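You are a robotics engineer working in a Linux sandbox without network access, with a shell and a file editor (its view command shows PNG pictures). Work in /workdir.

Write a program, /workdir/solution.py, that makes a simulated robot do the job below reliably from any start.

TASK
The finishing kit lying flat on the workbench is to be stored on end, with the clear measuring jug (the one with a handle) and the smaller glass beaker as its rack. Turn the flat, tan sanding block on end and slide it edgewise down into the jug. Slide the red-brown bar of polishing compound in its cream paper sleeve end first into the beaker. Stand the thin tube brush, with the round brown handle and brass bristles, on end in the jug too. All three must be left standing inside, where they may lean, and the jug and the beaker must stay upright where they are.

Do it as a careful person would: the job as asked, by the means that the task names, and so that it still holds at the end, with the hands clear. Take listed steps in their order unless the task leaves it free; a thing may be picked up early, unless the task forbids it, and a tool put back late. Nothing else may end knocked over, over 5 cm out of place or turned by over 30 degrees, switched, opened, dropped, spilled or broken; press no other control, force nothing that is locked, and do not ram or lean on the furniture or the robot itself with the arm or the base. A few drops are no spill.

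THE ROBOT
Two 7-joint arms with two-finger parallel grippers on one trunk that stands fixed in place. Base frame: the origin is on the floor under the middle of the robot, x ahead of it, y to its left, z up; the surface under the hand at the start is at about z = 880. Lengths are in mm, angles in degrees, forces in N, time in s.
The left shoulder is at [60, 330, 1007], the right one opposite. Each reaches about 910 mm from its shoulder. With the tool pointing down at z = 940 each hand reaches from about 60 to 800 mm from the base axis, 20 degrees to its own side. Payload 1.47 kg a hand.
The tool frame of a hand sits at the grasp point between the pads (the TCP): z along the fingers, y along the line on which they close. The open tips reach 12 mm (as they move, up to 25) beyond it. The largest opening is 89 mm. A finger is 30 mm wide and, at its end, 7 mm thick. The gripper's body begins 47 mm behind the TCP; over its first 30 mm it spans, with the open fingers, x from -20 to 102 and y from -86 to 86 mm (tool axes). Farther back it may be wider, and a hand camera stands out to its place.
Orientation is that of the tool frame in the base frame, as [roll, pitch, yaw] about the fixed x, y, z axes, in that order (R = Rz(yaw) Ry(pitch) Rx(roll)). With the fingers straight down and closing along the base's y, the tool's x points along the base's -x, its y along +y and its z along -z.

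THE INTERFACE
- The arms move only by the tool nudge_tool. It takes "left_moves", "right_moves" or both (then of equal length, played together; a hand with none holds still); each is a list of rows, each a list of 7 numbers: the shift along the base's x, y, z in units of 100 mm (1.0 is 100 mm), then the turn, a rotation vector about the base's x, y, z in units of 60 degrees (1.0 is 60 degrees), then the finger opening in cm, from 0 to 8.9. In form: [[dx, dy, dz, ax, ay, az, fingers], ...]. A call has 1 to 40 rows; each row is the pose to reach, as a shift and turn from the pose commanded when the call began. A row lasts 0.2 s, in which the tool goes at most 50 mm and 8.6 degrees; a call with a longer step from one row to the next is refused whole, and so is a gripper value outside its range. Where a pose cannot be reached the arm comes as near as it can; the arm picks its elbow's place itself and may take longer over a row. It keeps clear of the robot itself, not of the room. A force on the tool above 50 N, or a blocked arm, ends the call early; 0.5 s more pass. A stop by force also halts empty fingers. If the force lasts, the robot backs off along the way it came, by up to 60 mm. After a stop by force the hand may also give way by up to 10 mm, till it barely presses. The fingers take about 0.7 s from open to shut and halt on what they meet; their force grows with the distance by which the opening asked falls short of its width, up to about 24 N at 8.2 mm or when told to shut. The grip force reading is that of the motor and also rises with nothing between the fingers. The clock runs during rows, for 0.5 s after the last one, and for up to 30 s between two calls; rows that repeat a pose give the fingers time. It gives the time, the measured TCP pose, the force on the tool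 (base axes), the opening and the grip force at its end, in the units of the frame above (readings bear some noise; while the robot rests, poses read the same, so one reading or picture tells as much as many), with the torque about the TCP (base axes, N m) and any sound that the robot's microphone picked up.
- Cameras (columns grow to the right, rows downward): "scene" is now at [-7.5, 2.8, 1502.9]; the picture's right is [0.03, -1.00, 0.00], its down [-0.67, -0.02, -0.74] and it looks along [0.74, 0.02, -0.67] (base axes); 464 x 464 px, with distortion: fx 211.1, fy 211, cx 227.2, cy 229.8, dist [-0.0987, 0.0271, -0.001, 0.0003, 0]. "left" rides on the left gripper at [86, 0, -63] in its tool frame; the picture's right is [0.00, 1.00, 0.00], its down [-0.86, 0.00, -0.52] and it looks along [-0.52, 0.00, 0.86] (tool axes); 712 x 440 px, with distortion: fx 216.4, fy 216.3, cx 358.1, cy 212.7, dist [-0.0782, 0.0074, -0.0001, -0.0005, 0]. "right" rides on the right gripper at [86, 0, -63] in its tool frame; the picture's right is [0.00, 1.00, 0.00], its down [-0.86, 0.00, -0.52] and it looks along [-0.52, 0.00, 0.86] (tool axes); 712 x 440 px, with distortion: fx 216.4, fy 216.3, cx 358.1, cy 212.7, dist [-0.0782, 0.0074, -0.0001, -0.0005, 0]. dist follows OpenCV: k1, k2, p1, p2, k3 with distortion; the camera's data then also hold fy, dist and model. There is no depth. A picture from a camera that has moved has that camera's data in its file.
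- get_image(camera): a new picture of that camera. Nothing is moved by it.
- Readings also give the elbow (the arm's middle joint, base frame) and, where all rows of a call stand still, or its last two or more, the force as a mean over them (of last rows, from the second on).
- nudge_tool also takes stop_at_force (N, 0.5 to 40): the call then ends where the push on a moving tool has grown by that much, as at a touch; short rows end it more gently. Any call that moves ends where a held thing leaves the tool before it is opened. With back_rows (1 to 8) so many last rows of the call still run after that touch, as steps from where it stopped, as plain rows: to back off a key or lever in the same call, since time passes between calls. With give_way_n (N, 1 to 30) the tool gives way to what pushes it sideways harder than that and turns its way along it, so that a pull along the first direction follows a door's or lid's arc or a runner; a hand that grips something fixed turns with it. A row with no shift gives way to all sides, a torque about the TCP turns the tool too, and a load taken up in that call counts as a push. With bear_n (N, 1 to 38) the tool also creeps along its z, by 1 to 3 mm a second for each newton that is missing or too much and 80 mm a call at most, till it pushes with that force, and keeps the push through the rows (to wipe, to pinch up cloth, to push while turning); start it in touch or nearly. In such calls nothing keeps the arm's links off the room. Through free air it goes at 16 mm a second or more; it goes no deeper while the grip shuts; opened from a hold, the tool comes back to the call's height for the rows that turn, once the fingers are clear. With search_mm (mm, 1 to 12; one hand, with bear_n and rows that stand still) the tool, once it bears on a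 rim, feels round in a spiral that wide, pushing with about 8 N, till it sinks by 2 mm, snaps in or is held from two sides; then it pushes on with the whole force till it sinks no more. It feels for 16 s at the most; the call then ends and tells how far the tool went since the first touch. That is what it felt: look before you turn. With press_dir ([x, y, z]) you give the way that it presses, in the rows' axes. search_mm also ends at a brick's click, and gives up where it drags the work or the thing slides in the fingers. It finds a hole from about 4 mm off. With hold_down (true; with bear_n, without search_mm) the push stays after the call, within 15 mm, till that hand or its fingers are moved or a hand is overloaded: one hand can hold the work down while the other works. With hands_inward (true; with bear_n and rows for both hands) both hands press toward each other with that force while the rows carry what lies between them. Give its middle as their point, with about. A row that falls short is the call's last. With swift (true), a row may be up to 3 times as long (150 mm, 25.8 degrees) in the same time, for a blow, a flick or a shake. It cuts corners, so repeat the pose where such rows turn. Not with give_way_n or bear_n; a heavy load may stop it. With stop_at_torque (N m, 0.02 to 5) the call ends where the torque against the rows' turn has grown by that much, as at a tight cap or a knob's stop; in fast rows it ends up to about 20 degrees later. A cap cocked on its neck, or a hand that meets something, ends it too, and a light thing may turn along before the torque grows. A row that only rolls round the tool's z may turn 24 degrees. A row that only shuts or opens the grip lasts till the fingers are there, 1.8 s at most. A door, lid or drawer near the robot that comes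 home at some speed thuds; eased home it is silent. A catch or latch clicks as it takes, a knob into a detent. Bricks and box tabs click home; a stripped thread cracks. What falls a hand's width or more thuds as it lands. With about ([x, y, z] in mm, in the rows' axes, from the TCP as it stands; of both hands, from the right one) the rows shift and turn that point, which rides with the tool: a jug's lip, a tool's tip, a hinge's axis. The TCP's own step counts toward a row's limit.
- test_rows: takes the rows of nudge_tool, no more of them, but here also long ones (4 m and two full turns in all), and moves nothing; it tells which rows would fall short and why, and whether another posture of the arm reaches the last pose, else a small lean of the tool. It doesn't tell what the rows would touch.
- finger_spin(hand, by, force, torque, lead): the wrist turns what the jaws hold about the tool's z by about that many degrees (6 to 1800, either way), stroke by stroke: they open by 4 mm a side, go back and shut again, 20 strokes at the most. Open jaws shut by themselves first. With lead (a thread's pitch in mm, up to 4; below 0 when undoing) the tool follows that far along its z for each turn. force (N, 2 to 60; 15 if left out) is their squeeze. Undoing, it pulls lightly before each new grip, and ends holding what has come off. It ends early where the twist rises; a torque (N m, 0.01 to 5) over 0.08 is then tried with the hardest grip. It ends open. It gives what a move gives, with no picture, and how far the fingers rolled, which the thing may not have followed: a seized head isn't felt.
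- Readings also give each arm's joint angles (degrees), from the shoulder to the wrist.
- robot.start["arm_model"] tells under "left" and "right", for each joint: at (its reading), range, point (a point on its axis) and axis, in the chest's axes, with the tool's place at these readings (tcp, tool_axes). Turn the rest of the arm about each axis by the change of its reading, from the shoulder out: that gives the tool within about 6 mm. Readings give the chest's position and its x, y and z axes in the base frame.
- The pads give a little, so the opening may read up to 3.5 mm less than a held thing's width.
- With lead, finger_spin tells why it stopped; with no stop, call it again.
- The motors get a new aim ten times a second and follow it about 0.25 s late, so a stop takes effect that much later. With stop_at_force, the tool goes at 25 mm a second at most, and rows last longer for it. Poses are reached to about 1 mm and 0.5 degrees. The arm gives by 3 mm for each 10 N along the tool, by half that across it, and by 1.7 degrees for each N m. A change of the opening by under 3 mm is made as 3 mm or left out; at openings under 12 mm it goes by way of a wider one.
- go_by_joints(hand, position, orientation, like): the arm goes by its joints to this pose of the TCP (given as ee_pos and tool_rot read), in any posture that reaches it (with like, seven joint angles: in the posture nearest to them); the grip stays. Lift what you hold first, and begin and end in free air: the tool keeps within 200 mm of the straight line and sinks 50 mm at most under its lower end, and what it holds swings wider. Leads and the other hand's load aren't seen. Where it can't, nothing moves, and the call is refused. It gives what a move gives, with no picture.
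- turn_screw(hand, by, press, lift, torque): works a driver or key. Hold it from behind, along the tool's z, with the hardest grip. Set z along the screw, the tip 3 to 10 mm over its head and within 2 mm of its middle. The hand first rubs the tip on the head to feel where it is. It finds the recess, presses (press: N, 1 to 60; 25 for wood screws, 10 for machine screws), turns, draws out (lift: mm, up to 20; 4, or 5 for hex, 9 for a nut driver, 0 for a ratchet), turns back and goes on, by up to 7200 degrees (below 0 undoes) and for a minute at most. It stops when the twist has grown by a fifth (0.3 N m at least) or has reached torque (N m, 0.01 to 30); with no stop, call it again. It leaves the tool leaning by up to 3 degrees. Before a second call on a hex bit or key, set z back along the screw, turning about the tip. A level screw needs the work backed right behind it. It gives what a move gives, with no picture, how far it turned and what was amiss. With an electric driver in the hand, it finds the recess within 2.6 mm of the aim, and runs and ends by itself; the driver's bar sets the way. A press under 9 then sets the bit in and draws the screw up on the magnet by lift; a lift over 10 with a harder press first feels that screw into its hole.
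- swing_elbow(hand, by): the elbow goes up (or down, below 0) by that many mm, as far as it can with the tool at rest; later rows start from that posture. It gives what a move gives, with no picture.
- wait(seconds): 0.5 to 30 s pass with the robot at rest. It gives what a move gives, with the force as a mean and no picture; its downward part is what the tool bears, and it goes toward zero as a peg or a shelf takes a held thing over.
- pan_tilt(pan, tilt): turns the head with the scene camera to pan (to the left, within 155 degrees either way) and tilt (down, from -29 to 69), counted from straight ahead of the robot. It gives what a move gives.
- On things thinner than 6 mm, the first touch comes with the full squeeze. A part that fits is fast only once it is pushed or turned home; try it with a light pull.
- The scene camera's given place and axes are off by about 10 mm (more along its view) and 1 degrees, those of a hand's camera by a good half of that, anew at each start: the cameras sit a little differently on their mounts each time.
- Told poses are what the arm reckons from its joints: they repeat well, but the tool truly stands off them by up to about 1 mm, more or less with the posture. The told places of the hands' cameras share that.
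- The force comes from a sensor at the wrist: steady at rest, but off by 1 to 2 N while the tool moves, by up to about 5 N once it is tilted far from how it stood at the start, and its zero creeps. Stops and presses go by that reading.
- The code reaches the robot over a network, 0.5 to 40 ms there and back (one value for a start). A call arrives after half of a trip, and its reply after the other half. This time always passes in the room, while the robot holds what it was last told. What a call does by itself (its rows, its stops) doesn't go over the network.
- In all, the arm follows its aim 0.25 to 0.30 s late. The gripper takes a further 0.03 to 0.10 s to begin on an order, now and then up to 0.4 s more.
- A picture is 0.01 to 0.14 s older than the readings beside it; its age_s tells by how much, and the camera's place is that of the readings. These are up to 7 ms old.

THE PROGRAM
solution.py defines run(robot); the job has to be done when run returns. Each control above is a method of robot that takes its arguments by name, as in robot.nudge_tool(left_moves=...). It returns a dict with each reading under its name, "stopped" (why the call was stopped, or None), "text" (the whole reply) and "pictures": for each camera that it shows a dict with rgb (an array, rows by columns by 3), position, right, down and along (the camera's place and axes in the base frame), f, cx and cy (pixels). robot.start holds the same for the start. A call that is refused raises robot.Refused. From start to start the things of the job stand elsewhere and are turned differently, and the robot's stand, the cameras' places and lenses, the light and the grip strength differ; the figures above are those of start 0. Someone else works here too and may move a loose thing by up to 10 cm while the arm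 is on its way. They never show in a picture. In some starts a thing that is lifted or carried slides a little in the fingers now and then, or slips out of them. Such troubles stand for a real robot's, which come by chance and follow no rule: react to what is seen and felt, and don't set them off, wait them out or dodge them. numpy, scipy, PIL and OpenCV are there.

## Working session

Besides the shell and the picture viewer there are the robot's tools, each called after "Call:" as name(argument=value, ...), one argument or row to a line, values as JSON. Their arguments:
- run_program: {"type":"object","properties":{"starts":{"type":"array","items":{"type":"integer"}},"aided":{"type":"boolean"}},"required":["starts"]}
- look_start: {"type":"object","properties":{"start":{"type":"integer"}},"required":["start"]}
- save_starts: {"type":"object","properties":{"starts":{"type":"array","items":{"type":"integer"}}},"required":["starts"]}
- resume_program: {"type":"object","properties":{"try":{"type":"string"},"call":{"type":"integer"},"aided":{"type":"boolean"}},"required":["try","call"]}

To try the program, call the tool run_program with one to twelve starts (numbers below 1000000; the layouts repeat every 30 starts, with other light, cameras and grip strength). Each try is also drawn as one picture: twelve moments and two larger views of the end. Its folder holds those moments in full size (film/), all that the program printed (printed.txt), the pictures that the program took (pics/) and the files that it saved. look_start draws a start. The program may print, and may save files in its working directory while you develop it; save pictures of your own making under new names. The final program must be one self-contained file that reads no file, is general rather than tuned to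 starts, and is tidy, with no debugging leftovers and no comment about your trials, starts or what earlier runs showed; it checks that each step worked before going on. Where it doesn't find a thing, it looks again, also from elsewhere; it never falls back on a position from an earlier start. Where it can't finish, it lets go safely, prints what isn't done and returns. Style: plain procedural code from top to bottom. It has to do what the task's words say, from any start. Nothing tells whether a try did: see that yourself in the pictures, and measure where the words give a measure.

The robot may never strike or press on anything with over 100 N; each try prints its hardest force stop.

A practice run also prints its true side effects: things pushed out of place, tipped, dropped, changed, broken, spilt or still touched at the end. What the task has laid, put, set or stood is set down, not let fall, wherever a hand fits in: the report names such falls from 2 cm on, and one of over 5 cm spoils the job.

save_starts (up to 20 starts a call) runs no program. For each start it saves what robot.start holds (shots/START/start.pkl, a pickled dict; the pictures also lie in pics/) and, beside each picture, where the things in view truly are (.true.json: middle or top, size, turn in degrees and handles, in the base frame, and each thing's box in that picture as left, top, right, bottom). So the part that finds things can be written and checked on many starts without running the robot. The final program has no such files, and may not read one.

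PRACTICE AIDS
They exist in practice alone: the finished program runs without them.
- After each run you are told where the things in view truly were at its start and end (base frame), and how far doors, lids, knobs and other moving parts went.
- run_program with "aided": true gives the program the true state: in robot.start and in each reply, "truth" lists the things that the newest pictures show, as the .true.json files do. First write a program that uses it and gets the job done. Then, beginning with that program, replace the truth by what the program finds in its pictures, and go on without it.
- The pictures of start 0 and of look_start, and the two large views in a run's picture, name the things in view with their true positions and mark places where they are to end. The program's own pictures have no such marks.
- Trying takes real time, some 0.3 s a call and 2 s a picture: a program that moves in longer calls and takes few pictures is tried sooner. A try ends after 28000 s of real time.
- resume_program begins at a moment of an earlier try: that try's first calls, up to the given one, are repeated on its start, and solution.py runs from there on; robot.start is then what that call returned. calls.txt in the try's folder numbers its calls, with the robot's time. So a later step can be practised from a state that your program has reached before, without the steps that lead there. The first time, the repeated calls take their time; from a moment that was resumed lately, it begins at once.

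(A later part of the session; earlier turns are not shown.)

```bash
cd /workdir/dev && cat p2_cam.py p3_find.py
```

```text
# ---------------------------------------------------------------- cameras

def project(view, points):
    """Pixel places of base-frame points; those far outside the lens's field land off the picture."""
    local = (points - view["pose"][:3, 3]) @ view["pose"][:3, :3]
    x, y = (local[..., i] / np.maximum(local[..., 2], 1e-3) for i in (0, 1))
    k1, k2, p1, p2, k3 = view["dist"]
    r2 = np.minimum(x * x + y * y, 9.0)
    gain = 1 + r2 * (k1 + r2 * (k2 + r2 * k3))
    column = view["f"] * (x * gain + 2 * p1 * x * y + p2 * (r2 + 2 * x * x)) + view["cx"]
    row = view["fy"] * (y * gain + p1 * (r2 + 2 * y * y) + 2 * p2 * x * y) + view["cy"]
    return np.clip(np.stack([column, row], -1), -9999, 9999).astype(np.float32)


def pixel_rays(view, pixels):
    """Viewing directions in the camera's frame."""
    lens = np.array([[view["f"], 0, view["cx"]], [0, view["fy"], view["cy"]], [0, 0, 1]])
    flat = cv2.undistortPointsIter(np.reshape(pixels, (-1, 1, 2)).astype(float), lens, np.asarray(view["dist"], float),
                                   None, None, (cv2.TERM_CRITERIA_COUNT, 20, 0))[:, 0]
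    return np.c_[flat, np.ones(len(flat))].reshape(np.shape(pixels)[:-1] + (3,))


def sample(image, pixels):
    """Interpolated values of an image, 0 outside it."""
    flat = pixels.reshape(-1, 2)
    padded = np.pad(flat, ((0, -len(flat) % 1024), (0, 0))).reshape(-1, 1024, 2)
    values = cv2.remap(image, padded, None, cv2.INTER_LINEAR)
    return values.reshape((-1,) + image.shape[2:])[:len(flat)].reshape(pixels.shape[:-1] + image.shape[2:])


def hand_boxes(opening):
    """The gripper as boxes (low corner, high corner) in the tool frame; the wrist and the camera come last."""
    tip, side = tip_reach(opening), opening / 2
    boxes = [((-28, -53, -105), (30, 53, -47))]
    for low, high in (((-15, side, tip - 50), (15, side + 13, tip)), ((-13, 15, -95), (13, side + 40, tip - 48))):
        boxes += [(low, high), ((low[0], -high[1], low[2]), (high[0], -low[1], high[2]))]
    return np.array(boxes + [((-42, -53, -300), (42, 53, -105)), ((72, -15, -102), (110, 15, -72))], float)


def meet_boxes(eyes, ways, tool, boxes):
    """Which lines of sight meet any of some boxes that ride with a tool."""
    eyes, ways, met = (eyes - tool[:3, 3]) @ tool[:3, :3], ways @ tool[:3, :3] + 1e-9, False
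    for box in boxes:
        hits = np.array([(corner - eyes) / ways for corner in box])
        met = met | (np.maximum(hits.min(0).max(-1), 0) < hits.max(0).min(-1))
    return met


def open_sight(view, tools):
    """Mask of the pixels that no gripper covers; tools holds the pose and the opening of each hand."""
    height, width = view["rgb"].shape[:2]
    rays = pixel_rays(view, np.dstack(np.meshgrid(np.arange(1.5, width, 4), np.arange(1.5, height, 4))))
    covered = False
    for hand, (tool, opening) in zip(HANDS, tools):
        boxes = hand_boxes(opening)[:-2 if hand == view["hand"] else None] + [[-view["doubt"]], [view["doubt"]]]
        covered = covered | meet_boxes(view["pose"][:3, 3], rays @ view["pose"][:3, :3].T, tool, boxes)
    sight = cv2.resize((~covered).astype(np.float32), (width, height))
    return cv2.erode(sight, np.ones((5, 5)), borderValue=0)


def mount_view(view, error):
    """Put the camera where it truly sits: error holds its shift and its turn, in its own axes."""
    view["pose"] = view["told"] @ make_pose(Rotation.from_rotvec(error[3:], degrees=True).as_matrix(), error[:3])


def make_view(picture, hand, tools, error):
    view = {key: picture[key] for key in ("f", "fy", "cx", "cy", "dist")}
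    axes = Rotation.from_matrix(np.transpose([picture[key] for key in ("right", "down", "along")])).as_matrix()
    view.update(hand=hand, told=make_pose(axes, picture["position"]), rgb=picture["rgb"].astype(np.float32),
                doubt=9.0 if error is None else 3.0)
    mount_view(view, np.zeros(6) if error is None else error)
    view["sight"] = open_sight(view, tools)
    return view


def level_grid(area, step, height):
    """Points of a level plane; area is (x low, x high, y low, y high), the first index runs along x."""
    x, y = np.meshgrid(np.arange(area[0], area[1], step), np.arange(area[2], area[3], step), indexing="ij")
    return np.dstack([x, y, np.full(x.shape, height)]).astype(float)


def mat_colour(views):
    """The middle colour of the bench top as one camera sees it."""
    points = level_grid((480, 800, -400, 450), 8, NOMINAL_BENCH)
    seen = []
    for view in views:
        pixels = project(view, points)
        seen.append(sample(view["rgb"], pixels)[sample(view["sight"], pixels) > 0.9])
    return np.median(np.concatenate(seen), 0)


def add_colours(view, mat):
    """Lightness, redness and yellowness against the mat, and the mask of the bare mat."""
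    red, green, blue = cv2.split(np.log((view["rgb"] + 12) / (mat + 12)).astype(np.float32))
    view["tones"] = np.dstack([(red + 2 * green + blue) / 4, red - green, green - blue])
    light, redness, yellowness = cv2.split(cv2.GaussianBlur(view["tones"], (0, 0), 1.0))
    rough = cv2.morphologyEx(light, cv2.MORPH_GRADIENT, np.ones((3, 3)))
    view["bare"] = ((light > -0.85) & (light < 0.42) & (redness < 0.075) & (redness > -0.2)
                    & (yellowness < 0.22) & (rough < 0.16) & (view["sight"] > 0.9)).astype(np.float32)


def mat_matches(views, bench, search):
    """Pixel pairs that show the same patch of the mat in two views."""
    step, half = 2.0, 17
    points = level_grid(WORK_AREA, step, bench)
    layers = []
    for view in views:
        pixels = project(view, points)
        bare = (sample(cv2.erode(view["bare"], np.ones((3, 3))), pixels) > 0.9).astype(np.float32)
        light = sample(view["tones"], pixels)[..., 0] * bare
        fine, broad = (cv2.GaussianBlur(light, (0, 0), s) / (cv2.GaussianBlur(bare, (0, 0), s) + 1e-3) for s in (1.2, 5))
        layers.append((np.clip(fine - broad, -0.06, 0.06) * bare, cv2.blur(bare, (2 * half + 1,) * 2) > 0.85))
    span, found = half + search, []
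    for a, b in itertools.combinations(range(len(views)), 2):
        for i, j in itertools.product(range(span, points.shape[0] - span, 24), range(span, points.shape[1] - span, 24)):
            if not (layers[a][1][i, j] and layers[b][1][i, j]):
                continue
            fit = cv2.matchTemplate(layers[b][0][i - span:i + span + 1, j - span:j + span + 1],
                                    layers[a][0][i - half:i + half + 1, j - half:j + half + 1], cv2.TM_CCOEFF_NORMED)
            u, v = np.unravel_index(fit.argmax(), fit.shape)
            if fit[u, v] > 0.55 and 0 < u < 2 * search and 0 < v < 2 * search:
                peak = [k + (c[2] - c[0]) / (2 * (2 * c[1] - c[0] - c[2]) + 1e-9)
                        for k, c in ((u, fit[u - 1:u + 2, v]), (v, fit[u, v - 1:v + 2]))]
                found.append([a, b, *points[i, j], *(points[i, j] + np.r_[(np.array(peak) - search) * step, 0])])
    found = np.reshape(found, (-1, 8))
    index, places = found[:, :2].astype(int), found[:, 2:].reshape(-1, 2, 3)
    poses = np.array([view["pose"] for view in views])[index]
    return index, np.einsum("nki,nkij->nkj", places - poses[..., :3, 3], poses[..., :3, :3])


def calibrate(views):
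    """Find both hand cameras' mounting errors and the bench's height so that the mat lines up in all views."""
    guess, spread = np.zeros(13), np.array([4, 4, 4, 0.6, 0.6, 0.6] * 2 + [3.0])

    def mounted(values):
        for view in views:
            mount_view(view, values[:12].reshape(2, 6)[HANDS.index(view["hand"])])
        return np.array([view["pose"] for view in views])

    def mismatch(values):
        poses = mounted(values)[index]
        ways = np.einsum("nkij,nkj->nki", poses[..., :3, :3], rays)
        hits = poses[..., :2, 3] + ways[..., :2] * (NOMINAL_BENCH + values[12] - poses[..., 2:3, 3]) / ways[..., 2:]
        return np.r_[(hits[:, 0] - hits[:, 1]).ravel(), values / spread]

    for search in (12, 3):
        index, rays = mat_matches(views, NOMINAL_BENCH + guess[12], search)
        guess = least_squares(mismatch, guess, loss="cauchy", f_scale=search / 4, x_scale=spread).x
        mounted(guess)
    print("calibration", len(index), np.median(np.abs(mismatch(guess))).round(2), guess.round(1))  # DEV
    return dict(zip(HANDS, guess[:12].reshape(2, 6))), NOMINAL_BENCH + guess[12]


# ---------------------------------------------------------------- finding things

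def line_directions(image):
    """The doubled angle of the local line direction as a vector, of length 1 on a clear line."""
    dx, dy = (cv2.Sobel(cv2.GaussianBlur(image, (0, 0), 0.7), cv2.CV_32F, *order) / 8 for order in ((0, 1), (1, 0)))
    xx, yy, xy = (cv2.GaussianBlur(product, (0, 0), 1.3) for product in (dx * dx, dy * dy, dx * dy))
    return np.dstack([xx - yy, 2 * xy]) / (xx + yy + 1e-4)[..., None]


def best_peaks(score, count, apart):
    peaks = np.argwhere(score == ndimage.maximum_filter(score, apart))
    return peaks[np.argsort(-score[tuple(peaks.T)])[:count]]


def best_fit(fits):
    return max(fits, key=lambda fit: fit[1], default=(None, 0.0))


def best_around(score, i, j):
    return float(score[max(i - 2, 0):i + 3, max(j - 2, 0):j + 3].max(initial=0))


def rim_points(vessel, degrees):
    around = np.radians(degrees)
    radius = vessel["rim"] + vessel["spout"] * np.maximum(0, 1 - np.abs(around - np.pi) / 0.7) ** 1.6
    return np.c_[radius * np.cos(around), radius * np.sin(around), np.full(len(around), vessel["height"])]


def outline(name, pose, view):
    """Points and directions along the lines of a thing that a view should show, in the thing's frame."""
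    if name in VESSELS:
        ring = rim_points(VESSELS[name], np.arange(0, 361, 5))
        return (ring[1:] + ring[:-1]) / 2, np.diff(ring, axis=0)
    eye, lines = (np.linalg.inv(pose) @ view["pose"])[:3, 3], []
    if KIT[name]["round"]:
        across = np.array([0, -eye[2], eye[1]]) / np.hypot(eye[1], eye[2])
        for low, high, _ in KIT[name]["parts"]:
            corners = [np.array([x, 0, 0]) + across * high[1] * side
                       for x, side in ((low[0], 1), (high[0], 1), (high[0], -1), (low[0], -1))]
            lines += list(zip(corners, corners[1:] + corners[:1]))
    else:
        half = np.array(KIT[name]["size"]) / 2 - EDGE_ROUNDING
        for axis, signs in itertools.product(range(3), itertools.product((-1, 1), repeat=2)):
            middle = np.insert(signs, axis, 0) * half
            if np.any(np.sign(middle) * eye > half):
                lines.append((middle - np.eye(3)[axis] * half, middle + np.eye(3)[axis] * half))
    points, ways = [], []
    for start, end in lines:
        count = max(5, int(np.linalg.norm(end - start) / 9))
        points += [start + (end - start) * share for share in (np.arange(count) + 1) / (count + 1)]
        ways += [(end - start) / np.linalg.norm(end - start)] * count
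    return np.array(points), np.array(ways)


def outline_scores(name, poses, views, blur=1.0):
    """How well the pictures show a thing at each of some nearby poses (0 to 1), and in how many views' worth."""
    total, seen = np.zeros(len(poses)), 1e-6
    for view in views:
        points, ways = outline(name, poses[0], view)
        first = carry_points(poses[0], points)
        pixels = project(view, first)
        shown = sample(view["sight"], pixels) > 0.9
        if shown.mean() < 0.2:
            continue
        along = (project(view, first + ways @ poses[0, :3, :3].T * 0.2) - pixels)[shown]
        along /= np.linalg.norm(along, axis=1, keepdims=True) + 1e-6
        normal = along[:, ::-1] * np.float32([1, -1])
        pixels = project(view, carry_points(poses, points[shown]))
        image = cv2.GaussianBlur(view["tones"], (0, 0), 0.7 * blur)
        if name in VESSELS:
            one, middle, other = (sample(image[..., 0], pixels + normal * side * (1.2 + blur)) for side in (-1, 0, 1))
            contrast = 4 * np.maximum(0, np.abs(middle - (one + other) / 2) - 0.25 * np.abs(one - other))
        else:
            changes = [sample(image, pixels + way * 1.3 * blur) - sample(image, pixels - way * 1.3 * blur)
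                       for way in (normal, along)]
            crosswise, lengthwise = np.sqrt(np.square(changes) @ TONE_WEIGHTS ** 2)
            contrast = np.maximum(0, crosswise - 1.5 * lengthwise)
        total += np.sum(contrast / (contrast + 0.3), 1) / len(points)
        seen += shown.mean()
    return total / seen, seen


def fit_outline(name, pose, views, frame, span):
    """Slide a thing in the x-y plane of a frame and turn it about that frame's z till it fits the pictures.

    span is the search's reach: mm along x, mm along y, degrees. Returns the pose and its score.
    """
    steps = np.array(sorted(itertools.product(np.linspace(-1, 1, 7), repeat=3), key=np.linalg.norm))
    for shrink, blur in ((1.0, 1.8), (0.4, 1.0), (0.15, 1.0)):
        moves = steps * span * shrink
        changes = frame @ make_pose(spin("z", moves[:, 2]), moves * [1, 1, 0]) @ np.linalg.inv(frame)
        scores, seen = outline_scores(name, changes @ pose, views, blur)
        best = np.argmax(scores - 0.002 * np.linalg.norm(steps, axis=1))
        pose, frame = changes[best] @ pose, changes[best] @ frame
    return pose, scores[best] * min(1.0, seen / 0.4)


def fit_on_bench(name, pose, views, span):
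    return fit_outline(name, pose, views, make_pose(place=pose[:3, 3]), np.array(span, float))


def search_area(near, reach):
    if near is None:
        return WORK_AREA
    return near[0, 3] - reach, near[0, 3] + reach, near[1, 3] - reach, near[1, 3] + reach


def turn_vessel(vessel, place, views):
    """A vessel's pose at a place: the glass shows lighter than what is beside it along the spout and on the handle."""
    poses, score = make_pose(spin("z", np.arange(0, 360, 4)), place), 0
    for marks, aside in ((rim_points(vessel, np.arange(160, 201, 4)), (4.5, 0, 0)), (vessel["handle"], (0, 24, 0))):
        if len(marks):
            points = np.array([carry_points(poses, marks + side * np.array(aside)) for side in (-1, 0, 1)])
            pixels = [project(view, points) for view in views]
            light = np.ma.array([sample(view["tones"][..., 0], at) for view, at in zip(views, pixels)],
                                mask=[sample(view["sight"], at) < 0.9 for view, at in zip(views, pixels)])
            ridge = np.ma.median(light[:, 1] - np.ma.maximum(light[:, 0], light[:, 2]), 0).filled(0)
            score = score + np.clip(ridge, -0.05, 0.15).mean(1)
    return poses[score.argmax()]


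def find_vessel(name, views, bench, known=None):
    """Look for the rim as a ring at its own height, where only a real rim lines up in all views.

    A known earlier pose narrows the search and is preferred. Returns the best pose and its score.
    """
    vessel, step = VESSELS[name], 1.5
    points = level_grid(search_area(known, 180), step, bench + vessel["height"])
    field, seen = 0, 0
    for view in views:
        pixels = project(view, points)
        sight = cv2.erode(sample(view["sight"], pixels), np.ones((5, 5)))
        field, seen = field + line_directions(sample(view["tones"][..., 0], pixels)) * sight[..., None], seen + sight
    x, y = np.mgrid[-45:46, -45:46] * step
    ring, doubled = np.exp(-(np.hypot(x, y) - vessel["rim"]) ** 2 / 4), 2 * np.arctan2(y, x)
    ring /= ring.sum()
    score = sum(cv2.filter2D(field[..., k], -1, ring * wave(doubled)) for k, wave in enumerate((np.cos, np.sin)))
    score /= cv2.filter2D(seen, -1, ring) + 0.15 * len(views)
    if known is not None:
        score *= np.linalg.norm(points[..., :2] - known[:2, 3], axis=-1) < 120
    starts = [(turn_vessel(vessel, points[i, j] - UP * vessel["height"], views), score[i, j])
              for i, j in best_peaks(score, 3, 21)]
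    if known is not None:
        starts.append((known, best_around(score, *np.array(score.shape) // 2)))
    fits = []
    for start, ringed in starts:
        pose, fit = fit_on_bench(name, start, views, (4, 4, 5))
        fits.append((pose, np.sqrt(fit * max(ringed, 0))))
    print("    ", name, [round(float(f[1]), 2) for f in fits])  # DEV
    if known is not None and fits[-1][1] > 0.75 * best_fit(fits)[1]:
        return fits[-1]
    return best_fit(fits)


def resting_turns(name):
    """The ways in which a thing can rest on the bench, lying flat first."""
    if KIT[name]["round"]:
        return [np.eye(3)]
    return [np.eye(3), spin("x", 90), spin("x", 180), ON_END]


def top_height(name, turn):
    return np.abs(turn[2]) @ KIT[name]["size"]


def top_look(name, turn, step):
    """The tones of a resting thing seen from straight above, and the mask of it with some mat around it."""
    flat = level_grid((-100, 101, -100, 101), step, 0)
    tones, heights = np.zeros(flat.shape, np.float32), np.full(flat.shape[:2], -np.inf)
    for low, high, tone in KIT[name]["parts"]:
        local = flat @ turn
        spread = np.abs(turn[2]) > 0.5
        inside = np.all(((local >= low) & (local <= high)) | spread, -1)
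        top = max(turn[2] @ low, turn[2] @ high)
        tones[inside & (top > heights)] = tone
        heights[inside] = np.maximum(heights[inside], top)
    near = ndimage.distance_transform_edt(np.isinf(heights)) * step < 11
    return cv2.GaussianBlur(tones * TONE_WEIGHTS, (0, 0), 0.8), near.astype(np.float32)


def top_picture(views, points):
    """A level plane's tones from all views: the more mat-like views win, so the things' sides drop out."""
    layers = []
    for view in views:
        pixels = project(view, points)
        tones = np.clip(sample(view["tones"], pixels), (-0.6, -0.03, -0.05), (0.6, 0.28, 0.35)) * TONE_WEIGHTS
        layers.append(np.where(sample(view["sight"], pixels)[..., None] > 0.9, tones, np.nan))
    strength = np.linalg.norm(layers, axis=-1, keepdims=True)
    rank = np.sum(~np.isnan(strength), 0, keepdims=True) // 4
    chosen = np.take_along_axis(np.argsort(strength, 0), rank, 0)
    return np.nan_to_num(np.take_along_axis(np.float32(layers), chosen, 0)[0])


def find_thing(name, views, bench, turn, known=None):
    """Look for a kit thing that rests in the given way, by its colours and then by its outline.

    A known earlier pose narrows the search and is tried too. Returns the likely poses with their scores.
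    """
    step, headings = 2.5, np.arange(0, 360, 7.5)
    height = top_height(name, turn)
    points = level_grid(search_area(known, 220), step, bench + height * (0.5 if KIT[name]["round"] else 1))
    look, near = top_look(name, turn, step)
    telling = look[near > 0].std(0) / look[near > 0].std(0).max()
    picture = top_picture(views, points) * telling
    planes = cv2.split(picture)
    power = np.sum(picture ** 2, -1)
    scores = []
    for heading in headings:
        look, near = top_look(name, spin("z", heading) @ turn, step)
        look = (look - look[near > 0].mean(0)) * near[..., None] * telling
        match = sum(cv2.filter2D(plane, -1, look[..., k]) for k, plane in enumerate(planes))
        means = sum(cv2.filter2D(plane, -1, near) ** 2 for plane in planes) / near.sum()
        scores.append(2 * match / (cv2.filter2D(power, -1, near) - means + np.sum(look ** 2)))
    scores, starts = np.array(scores), []
    for i, j in best_peaks(scores.max(0), 4, 15):
        k = scores[:, i, j].argmax()
        start = make_pose(spin("z", headings[k]) @ turn, (*points[i, j, :2], bench + height / 2))
        starts.append((start, best_around(scores[k], i, j)))
    if known is not None:
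        starts = [start for start in starts if np.linalg.norm(start[0][:2, 3] - known[:2, 3]) > 12]
        starts.append((known, best_around(scores[0], *np.array(scores[0].shape) // 2)))
    fits = []
    for start, colours in starts:
        pose, fit = fit_on_bench(name, start, views, (6, 6, 6))
        fits.append((pose, np.cbrt(colours * fit ** 2)))
    return fits


def warmth(name, poses, views):
    """The share of a thing's upper end that shows warmer in colour than the mat, in each of some poses."""
    length = KIT[name]["size"][0]
    points = carry_points(poses, np.outer(np.linspace(4, 32, 6) - length / 2, (1, 0, 0)))
    warm = seen = 0
    for view in views:
        pixels = project(view, points)
        shown = sample(view["sight"], pixels) > 0.9
        warm = warm + np.sum(shown & (sample(view["tones"], pixels)[..., 1:].sum(-1) > 0.14), 1)
        seen = seen + np.sum(shown, 1)
    return warm / np.maximum(seen, 4)


def find_inside(name, vessel_pose, views):
    """Look for a thing that stands, upright or leaning, anywhere in its vessel."""
    vessel, half = VESSELS[KIT[name]["rack"]], np.array(KIT[name]["size"]) / 2
    step, ends = 5, []
    mouth = vessel["rim"] + vessel["spout"] * KIT[name]["round"]
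    for radius, height in ((vessel["base"], vessel["floor"]), (mouth, min(vessel["height"], 2 * half[0]))):
        spots = level_grid((-60, 61, -60, 61), step, height).reshape(-1, 3)
        spots = spots[np.hypot(spots[:, 0], spots[:, 1]) < radius - half[1]]
        ends.append(spots[np.argsort(np.hypot(spots[:, 0], spots[:, 1]))] + vessel_pose[:3, 3])
    feet = np.repeat(ends[0], len(ends[1]), 0)
    axes = np.tile(ends[1], (len(ends[0]), 1)) - feet
    axes /= np.linalg.norm(axes, axis=1, keepdims=True)
    leans, fits = Rotation.from_rotvec(np.cross(UP, axes)).as_matrix(), []
    for heading in [0] if KIT[name]["round"] else range(0, 180, 15):
        poses = make_pose(leans @ spin("z", heading) @ ON_END, feet + axes * half[0])
        warm = warmth(name, poses, views)
        poses = poses[(warm > 0.7) | (np.arange(len(poses)) == 0)]
        scores = outline_scores(name, poses, views, 1.8)[0]
        fits.append((poses[scores.argmax()], scores.max()))
    pose, fit = fit_on_bench(name, best_fit(fits)[0], views, (3, 3, 8))
    return pose, fit * warmth(name, pose[None], views)[0]


def fit_in_hand(name, grip, tool, views):
    """Correct a held thing's pose in the tool frame; it can only slide between the pads or swing about their line."""
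    frame, span = tool @ make_pose(spin("x", 90), UP * 8), np.array([9.0, 9.0, 9.0])
    pose, score = fit_outline(name, tool @ grip, views, frame, span)
    if score < HELD_SCORE or difference(pose, tool @ grip) > 10:
        for swing, sag in itertools.product((-54, -36, -18, 0, 18, 36, 54), (0, 15)):
            start = shifted(frame @ make_pose(spin("z", swing)) @ np.linalg.inv(frame) @ tool @ grip, -UP * sag)
            other, other_score = fit_outline(name, start, views, frame, span)
            if other_score > score + 0.05:
                pose, score = other, other_score
    return np.linalg.inv(tool) @ pose, score


def map_bench(views, bench):
    """Where the mat begins, and how high things may stand over each cell of the bench.

    A place is clear from the lowest height on at which bare mat is seen through it.
    """
    ground = level_grid(MAP_AREA, MAP_STEP, bench)
    heights, closed = np.zeros(ground.shape[:2]), np.ones(ground.shape[:2], bool)
    bare = [cv2.morphologyEx(view["bare"], cv2.MORPH_OPEN, np.ones((3, 3))) for view in views]
    front = None
    for height in np.arange(0, MAP_TOP, MAP_STEP):
        votes = seen = 0
        for view, mask in zip(views, bare):
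            pixels = project(view, ground + UP * height)
            votes, seen = votes + sample(mask, pixels), seen + sample(view["sight"], pixels)
        closed &= votes < np.clip(0.3 * seen, 0.9, 2.5)
        heights[closed] = height + MAP_STEP
        if front is None:
            share = np.median((votes / np.maximum(seen, 1))[:, 40:-40], 1)
            front = ground[np.argmax(np.correlate(share, np.repeat([-1, 1], 15), "same")[:75]), 0, 0]
    heights[ground[..., 0] < front + 2 * MAP_STEP] = 0
    return front, heights
```

```bash
cd /workdir/dev && cat p4_plan.py
```

```text
# ---------------------------------------------------------------- room to move

def along_lines(corners, step):
    """Points along a chain of straight lines."""
    corners = np.array(corners, float)
    run = np.r_[0, np.cumsum(np.linalg.norm(np.diff(corners, axis=0), axis=1))]
    marks = np.union1d(run, np.arange(0, run[-1], step))
    return np.transpose([np.interp(marks, run, values) for values in corners.T])


def hand_balls(opening):
    """The gripper in the tool frame as balls (x, y, z, radius): the slim parts as bare points on their edges."""
    tip, side = tip_reach(opening), opening / 2
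    finger = along_lines([(0, -36), (0, 0), (7, 0), (8, -9), (13, -12), (13, -44)], 7)
    link = along_lines([(13, -44), (25, -57), (48, -71), (45, -90)], 7)
    balls = [(x, sign * (side + y), tip + z, 0) for profile, half in ((finger, 15), (link, 7))
             for y, z in profile for x in (-half, half) for sign in (-1, 1)]
    balls += [(x, y, -47, 0) for x, y in along_lines([(-22, -45), (28, -45), (28, 45), (-22, 45), (-22, -45)], 9)]
    balls += [(3, y, -76, 29) for y in (-27, 0, 27)] + [(0, y, z, 42) for y in (-17, 17) for z in (-108, -138)]
    balls += [(0, 0, z, 58) for z in (-180, -220, -260)] + [(-45, 0, -101, 30), (91, 0, -84, 30), (58, 0, -110, 26)]
    return np.array(balls, float)


def thing_balls(name):
    half = np.array(KIT[name]["size"]) / 2
    if KIT[name]["round"]:
        return along_lines([(half[1] - half[0], 0, 0, half[1]), (half[0] - half[1], 0, 0, half[1])], 8)
    ring = [(-1, -1), (1, -1), (1, 1), (-1, 1), (-1, -1)]
    edges = [[(end, *corner) for corner in ring] for end in (-1, 1)] + [[(-1, *c), (1, *c)] for c in ring[1:]]
    return np.pad(np.vstack([along_lines(edge * half, 10) for edge in edges]), ((0, 0), (0, 1)))


def arm_balls(arm, joints, balls):
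    """Middles and radii of the balls that ride with the tool, and of the arm's links, for a stack of postures."""
    tools, places, _ = arm_chain(arm, joints)
    shares = np.linspace(0, 1, 6)[:, None]
    links = [places[:, None, a] * (1 - shares) + places[:, None, b] * shares for a, b in ((1, 3), (3, 5))]
    return np.hstack([carry_points(tools, balls[:, :3])] + links), np.r_[balls[:, 3], np.full(12, 72.0)]


def box_gaps(points, low, high):
    outside = np.maximum(np.float32(low) - points, points - np.float32(high))
    return np.linalg.norm(np.maximum(outside, 0), axis=-1) + np.minimum(outside.max(-1), 0)


def thing_gaps(name, pose, points):
    """Distances from a thing; a vessel is a thin wall with knobs on it for its handle and its spout."""
    local = (points - np.float32(pose[:3, 3])) @ np.float32(pose[:3, :3])
    if name in KIT:
        half = np.array(KIT[name]["size"]) / 2
        return box_gaps(local, -half, half)
    vessel, height = VESSELS[name], local[..., 2]
    wall = np.interp(height, (0, vessel["height"]), (vessel["base"], vessel["rim"]))
    gaps = np.hypot(np.hypot(local[..., 0], local[..., 1]) - wall, np.maximum(0, height - vessel["height"])) - 1.5
    for low, high in vessel["knobs"]:
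        gaps = np.minimum(gaps, box_gaps(local, low, high))
    return gaps


def map_clutter(cell, heights):
    """Distances from whatever stands on the bench apart from the kit and the vessels, on a grid."""
    ground = level_grid(MAP_AREA, MAP_STEP, cell["bench"] + 5)
    for name, pose in cell["poses"].items():
        heights = np.where(thing_gaps(name, pose, ground) < 22, 0, heights)
        if name in VESSELS:
            heights = np.where(np.linalg.norm(ground - pose[:3, 3], axis=-1) < VESSELS[name]["rim"], 0, heights)
    levels = np.arange(0, MAP_TOP + 100, MAP_STEP)
    taken = (levels < heights[..., None]) & (heights[..., None] > 2 * MAP_STEP)
    return np.float32(ndimage.distance_transform_edt(~taken) - 1) * MAP_STEP


def scene_gaps(cell, points, radii, without=None):
    """How far balls are from the things on the bench; beyond ROOMY the figure is rough."""
    points = np.float32(points)
    index = np.rint((points - (MAP_AREA[0], MAP_AREA[2], cell["bench"])) / MAP_STEP).astype(int)
    gaps = cell["clutter"][tuple(np.moveaxis(np.clip(index, 0, np.array(cell["clutter"].shape) - 1), -1, 0))]
    for name, pose in cell["poses"].items():
        offset = points[..., :2] - np.float32(pose[:2, 3])
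        near = np.hypot(offset[..., 0], offset[..., 1]) < 105 + ROOMY + radii
        if name != without:
            gaps[near] = np.minimum(gaps[near], thing_gaps(name, pose, points[near]))
    return gaps - radii


def other_hand(hand):
    return HANDS[1 - HANDS.index(hand)]


def other_arm_gaps(cell, hand, points, radii):
    other = other_hand(hand)
    balls = np.vstack([hand_balls(WIDE_OPEN)[-13:], [(0, y, z, 40) for y in (-45, 0, 45) for z in (-55, -10)]])
    middles, sizes = arm_balls(cell["arms"][other], joints_now(cell, other)[None], balls)
    return (cdist(points.reshape(-1, 3), middles[0]) - sizes).min(1).reshape(points.shape[:-1]) - radii


def clearance(cell, hand, joints, opening, name=None, grips=None, touching=False):
    """The least gap around an arm in each of some postures, the named thing being no obstacle.

    grips is that thing's pose in the tool frame, if it is held. With touching, the fingers and
    the held thing may come right down to the bench.
    """
    arm = cell["arms"][hand]
    points, radii = arm_balls(arm, joints, hand_balls(opening))
    if grips is not None:
        load = thing_balls(name)
        points = np.hstack([points, carry_points(arm_chain(arm, joints)[0] @ grips, load[:, :3])])
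        radii = np.r_[radii, load[:, 3]]
    bench = points[..., 2] - cell["bench"] - radii
    if touching:
        bench[(radii < 10) & (bench > -1)] = ROOMY
    gaps = np.minimum(bench, scene_gaps(cell, points, radii, name)).min(1)
    coarse = (radii > 10) | (np.arange(len(radii)) % 8 == 0)
    return np.minimum(gaps, other_arm_gaps(cell, hand, points[:, coarse], radii[coarse]).min(1) - 10)


def with_posture(cell, hand, joints):
    """The cell as it would be with an arm in another posture."""
    return dict(cell, reading={**cell["reading"], hand + "_joint angles": joints})


def plan_route(cell, hand, goal, opening, name=None, grip=None):
    """Postures that lead to a goal posture clear of everything, lifted or drawn back where needed; or None."""
    arm, start = cell["arms"][hand], joints_now(cell, hand)
    detours = np.array(list(itertools.product(np.linspace(0, 1, 5), (0, -90), (0, 30, 60, 100, 160, 230))))[1:]
    seeds = start + detours[:, :1] * (goal - start)
    vias, room = solve_joints(arm, shifted(arm_chain(arm, seeds)[0], np.insert(detours[:, 1:], 1, 0, 1)), seeds)
    nodes = np.vstack([start, goal, vias[room > 3]])
    gaps = clearance(cell, hand, nodes, opening, name, grip)
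    if gaps[1] < 0:
        return None
    margins = np.r_[np.minimum(gaps[:2] - 1, TRAVEL_GAP), np.full(len(nodes) - 2, TRAVEL_GAP)]
    lengths = cdist(nodes * JOINT_WEIGHTS, nodes * JOINT_WEIGHTS) + 6
    lengths[gaps < margins] = lengths[:, gaps < margins] = np.inf
    clear = set()
    while True:
        before = dijkstra(lengths, indices=1, return_predecessors=True)[1]
        if before[0] < 0:
            return None
        path = [0]
        while path[-1] != 1:
            path.append(before[path[-1]])
        unknown = [leg for leg in zip(path, path[1:]) if leg not in clear]
        if not unknown:
            return nodes[path[1:]]
        a, b = unknown[0]
        shares = np.linspace(0, 1, int(lengths[a, b] / 1.2))
        postures = nodes[a] + shares[:, None] * (nodes[b] - nodes[a])
        needed = np.minimum(TRAVEL_GAP, np.minimum(margins[a] + 40 * shares, margins[b] + 40 * (1 - shares)))
        places = arm_chain(arm, postures)[0][:, 0, 3]
        over_bench = not name or places.min() > min(cell["front"] + 20, places[0], places[-1]) - 15
        if over_bench and np.all(clearance(cell, hand, postures, opening, name, grip) >= needed):
            clear.add((a, b))
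        else:
            lengths[a, b] = lengths[b, a] = np.inf


# ---------------------------------------------------------------- choosing grips and places

def list_grips(name, turn):
    """Grips near the upper end of a thing that rests with the given turn.

    Returns the thing's poses in the tool frame, the widths between the pads, and costs for a scant hold.
    """
    half, up = np.array(KIT[name]["size"]) / 2, turn[2]
    height = top_height(name, turn)
    pad = level_grid((-14, 15, -33, 0), 2, 0).reshape(-1, 3)[:, [0, 2, 1]]
    solid = half * (1, 0.5, 0.5) if KIT[name]["round"] else half
    grips, widths, holds = [], [], []
    for axis, sign, tilt, depth in itertools.product((1, 2), (-1, 1), range(-130, 131, 10), GRIP_DEPTHS):
        closing = np.eye(3)[axis]
        fingers = spin(closing, tilt)[:, 0]
        if abs(up[axis]) > 0.5 or fingers @ up > -0.45:
            continue
        axes = np.transpose([np.cross(closing * sign, fingers), closing * sign, fingers])
        tip = tip_reach(2 * half[axis])
        corners = np.array([(-15, 0, tip), (15, 0, tip)]) @ axes.T
        place = -fingers * (tip - 13)
        place[0] = depth - half[0] - corners[:, 0].max()
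        place += up * max(0, min(4, height / 10) - height / 2 - ((corners + place) @ up).min())
        touch = (pad + UP * tip) @ axes.T + place
        grips.append(np.linalg.inv(make_pose(axes, place)))
        widths.append(2 * half[axis])
        holds.append(np.all(np.abs(touch) <= solid, 1).sum())
    holds = np.array(holds) / max(holds)
    good = holds > 0.2
    return np.array(grips)[good], np.array(widths)[good], 4 * (1 - holds[good])


def reach_costs(cell, hand, name, poses, grips, widths, rise, spare, loaded):
    """Costs (infinite: impossible) and postures for coming straight down to each pose with each grip.

    The fingers stand open by spare mm more than the grip's width. A hand or a wrist on the
    other arm's side costs more: it hides the work from that arm's camera.
    """
    arm, side = cell["arms"][hand], 1 if hand == "left" else -1
    tools = (poses[:, None] @ np.linalg.inv(grips)).reshape(-1, 4, 4)
    which = np.tile(np.arange(len(grips)), len(poses))
    costs, above = np.full(len(tools), np.inf), np.zeros((len(tools), 7))
    for width in np.unique(widths):
        alive = np.flatnonzero(widths[which] == width)
        joints, rooms, gaps = None, np.full(len(alive), np.inf), np.full(len(alive), np.inf)
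        for height in (rise, 0, 12, rise / 3, rise * 2 / 3):
            if len(alive) == 0:
                break
            joints, room = solve_joints(arm, shifted(tools[alive], UP * height), joints)
            if height == rise:
                above[alive] = joints
            good = room > LEAST_JOINT_ROOM
            load = grips[which[alive[good]]] if loaded else None
            gap = clearance(cell, hand, joints[good], min(width + spare, WIDE_OPEN), name, load, touching=True)
            rooms[good], gaps[good] = np.minimum(rooms[good], room[good]), np.minimum(gaps[good], gap)
            good &= gaps > LEAST_GAP
            alive, joints, rooms, gaps = alive[good], joints[good], rooms[good], gaps[good]
        across = np.maximum(0, -side * tools[alive, 1, 3]) / 200 + 1.5 * np.maximum(0, side * tools[alive, 1, 2])
        costs[alive] = 2 * np.maximum(0, 1 - rooms / 30) ** 2 + 4 * np.maximum(0, 1 - gaps / ROOMY) ** 3 + across
    return costs.reshape(len(poses), -1), above.reshape(len(poses), -1, 7)


def turned_poses(places, turn):
    headings = spin("z", np.arange(0, 360, 15)) @ turn
    return make_pose(headings, np.array(places)[:, None]).reshape(-1, 4, 4)


def rack_poses(cell, name):
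    """Poses on end in the roomiest spots of the thing's vessel, and the rise that clears the rim."""
    vessel, (x, y, _) = VESSELS[KIT[name]["rack"]], cell["poses"][KIT[name]["rack"]][:3, 3]
    spots = level_grid((x - 32, x + 33, y - 32, y + 33), 1, cell["bench"] + vessel["height"] / 2)
    room = scene_gaps(cell, spots, 0, name) * (np.hypot(spots[..., 0] - x, spots[..., 1] - y) <= 32)
    spots = [spots[i, j] for i, j in best_peaks(room, 2, 41) if room[i, j] > 0.8 * room.max()]
    middle = cell["bench"] + vessel["floor"] + KIT[name]["size"][0] / 2
    return turned_poses([(*spot[:2], middle) for spot in spots], ON_END), vessel["height"] + HOVER_GAP


def spot_costs(cell, name, spots):
    """Costs for setting a thing down near other things, and more so near the bench's edge."""
    spots = spots * (1, 1, 0) + UP * (cell["bench"] + 10)
    gaps = [thing_gaps(other, pose, spots) for other, pose in cell["poses"].items() if other != name]
    room = np.min(gaps + [scene_gaps(cell, spots, 0, name)], 0)
    return np.maximum(0, 110 - room) / 40 + np.maximum(0, 150 + cell["front"] - spots[:, 0]) / 25


def bench_poses(cell, name, turn):
    """Poses on open spots of the bench, near the thing and its vessel."""
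    spots = level_grid((cell["front"] + 50, 680, -460, 461), 10, cell["bench"] + top_height(name, turn) / 2)
    spots, chosen = spots.reshape(-1, 3), []
    ways = sum(np.linalg.norm(spots - cell["poses"][other][:3, 3], axis=1) for other in (name, KIT[name]["rack"]))
    costs = spot_costs(cell, name, spots) + ways / 300
    for _ in range(12):
        chosen.append(spots[costs.argmin()])
        costs[np.linalg.norm(spots - chosen[-1], axis=1) < 60] += 100
    return turned_poses(chosen, turn)


def pick_options(cell, hand, name, spare):
    """The ways in which a hand can take a thing as it rests, cheapest first; ways that failed before cost more."""
    options, pose = [], cell["poses"][name]
    either_end = name == "block" and abs(pose[2, 0]) < 0.5
    for pose in [pose, pose @ make_pose(spin("z", 180))][:1 + either_end]:
        grips, widths, scant = list_grips(name, pose[:3, :3])
        costs, joints = reach_costs(cell, hand, name, pose[None], grips, widths, BENCH_RISE, spare, loaded=False)
        costs = costs[0] + scant + sum(0.6 * (difference(grips, grip) < 15) for grip in cell["failed"][name])
        options += [dict(hand=hand, pose=pose, grip=grips[k], width=widths[k], spare=spare, cost=costs[k],
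                         joints=joints[0, k]) for k in np.flatnonzero(np.isfinite(costs))]
    return sorted(options, key=lambda option: option["cost"])


def best_move(cell, name, options, goals, rise, later=0):
    """The cheapest way to take a thing and set it down in one of the goal poses; later holds their own costs."""
    moves = []
    for hand in HANDS:
        own = [option for option in options if option["hand"] == hand]
        if not own:
            continue
        grips, widths, taking, starts = (np.array([option[key] for option in own])
                                         for key in ("grip", "width", "cost", "joints"))
        costs, joints = reach_costs(cell, hand, name, goals, grips, widths, rise, RELEASE_SPARE, loaded=True)
        costs += taking + np.reshape(later, (-1, 1)) + np.linalg.norm((joints - starts) * JOINT_WEIGHTS, axis=-1) / 100
        moves += [dict(own[k], cost=costs[g, k], goal=goals[g], rise=rise, goal_joints=joints[g, k])
                  for g, k in enumerate(costs.argmin(1)) if costs[g, k] < np.inf]
    for move in sorted(moves, key=lambda move: move["cost"])[:12]:
        lifted = with_posture(cell, move["hand"], move["joints"])
        if plan_route(lifted, move["hand"], move["goal_joints"], move["width"], name, move["grip"]) is not None:
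            return move
    return None


def storing_costs(cell, name, poses):
    """What it would cost to store a thing from each of some poses, which differ only in place and heading."""
    goals, rise = rack_poses(cell, name)
    grips, widths, scant = list_grips(name, poses[0, :3, :3])
    best = np.full(len(poses), np.inf)
    for hand in HANDS:
        costs = reach_costs(cell, hand, name, goals, grips, widths, rise, RELEASE_SPARE, loaded=True)[0].min(0) + scant
        good = np.argsort(costs)[:min(8, np.isfinite(costs).sum())]
        if len(good):
            taking = reach_costs(cell, hand, name, poses, grips[good], widths[good], BENCH_RISE, PICK_SPARE, False)[0]
            best = np.minimum(best, (taking + costs[good]).min(1))
    return best


def plan_with(cell, name, options):
    """Straight into the vessel if one of each hand's options can do that, else to a place on the bench first."""
    move = best_move(cell, name, sum(options, []), *rack_poses(cell, name))
    if move:
        return dict(move, stores=True)
    for turn in [ON_END, np.eye(3)][KIT[name]["round"]:]:
        goals = bench_poses(cell, name, turn)
        later = storing_costs(cell, name, goals)
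        if turn is not ON_END:
            elsewhere = np.linalg.norm((goals - cell["poses"][name])[:, :2, 3], axis=1) > 60
            later = np.where(elsewhere, np.minimum(later, 20), later)
        later += spot_costs(cell, name, goals[:, :3, 3])
        good = np.argsort(later)[:140]
        move = best_move(cell, name, options[0][:30] + options[1][:30], goals[good], BENCH_RISE, later[good])
        if move:
            return dict(move, stores=False)
    return None


def plan_move(cell, name):
    """A thing's next move. Short of room, the fingers open less; at the last they may graze other loose kit."""
    firm = {other: pose for other, pose in cell["poses"].items()
            if other == name or other in VESSELS or cell["states"][other] == "stored"}
    for scene, spare in ((cell, PICK_SPARE), (cell, TIGHT_SPARE), (dict(cell, poses=firm), TIGHT_SPARE)):
        move = plan_with(cell, name, [pick_options(scene, hand, name, spare) for hand in HANDS])
        if move:
            return move
    return None


def plan_from_hand(cell, name, move, goals, rise):
    """The best of some goals for a thing already held. The last few millimetres are left to touch."""
    held = dict(move, cost=0.0, joints=joints_now(cell, move["hand"]))
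    move = best_move(cell, name, [held], shifted(goals, UP * LEEWAY), rise - LEEWAY)
    return move and dict(move, goal=shifted(move["goal"], -UP * LEEWAY), rise=rise)


def plan_looks(cell, name, move):
    """Postures from which the free hand sees a held thing over its goal, best first: near, and from the side."""
    hand, watcher = move["hand"], other_hand(move["hand"])
    tool = tool_now(cell, hand)
    lowered = solve_joints(cell["arms"][hand], shifted(tool, -UP * move["rise"])[None], joints_now(cell, hand))[0][0]
    later = with_posture(cell, hand, lowered)
    bearing, down, distance = np.transpose(list(itertools.product(range(0, 360, 15), (15, 30, 45), (230, 290, 360, 430))))
    sight = (spin("z", bearing) @ spin("y", down))[..., 0]
    eyes = (tool @ move["grip"])[:3, 3] - UP * 25 - sight * distance[:, None]
    tools = tool_pose(eyes, bearing, 105 - down) @ make_pose(place=-HAND_CAMERA)
    joints, room = solve_joints(cell["arms"][watcher], tools)
    ways = carry_points(tool @ move["grip"], thing_balls(name)[:, :3]) - eyes[:, None]
    shown = 1 - meet_boxes(eyes[:, None], ways, tool, hand_boxes(move["width"]) + [[-5], [5]]).mean(1)
    line = eyes[:, None] + sight[:, None] * (distance[:, None, None] - 90) * np.linspace(0, 1, 12)[:, None]
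    free = np.minimum(other_arm_gaps(cell, watcher, line, 0), scene_gaps(cell, line, 0, name)).min(1)
    gaps = np.minimum(*(clearance(state, watcher, joints, WIDE_OPEN) for state in (cell, later)))
    costs = (3 * (1 - shown) - 1.5 * np.abs(sight @ tool[:3, 1]) + distance / 200 + np.abs(down - 35) / 40
             + np.maximum(0, 1 - free / 20) + np.maximum(0, 1 - room / 30) + np.maximum(0, 1 - gaps / 60)
             + np.linalg.norm((joints - joints_now(cell, watcher)) * JOINT_WEIGHTS, axis=1) / 200)
    costs[(room < LEAST_JOINT_ROOM) | (gaps < ROOMY) | (shown < 0.3)] = np.inf
    postures = []
    while np.isfinite(costs.min()) and len(postures) < 6:
        postures.append(joints[costs.argmin()])
        print("   look", *(round(float(v[costs.argmin()]), 1) for v in (shown, np.abs(sight @ tool[:3, 1]), distance, down))) if len(postures) == 1 else 0  # DEV
        costs[np.linalg.norm(eyes - eyes[costs.argmin()], axis=1) < 110] = np.inf
    return postures
```

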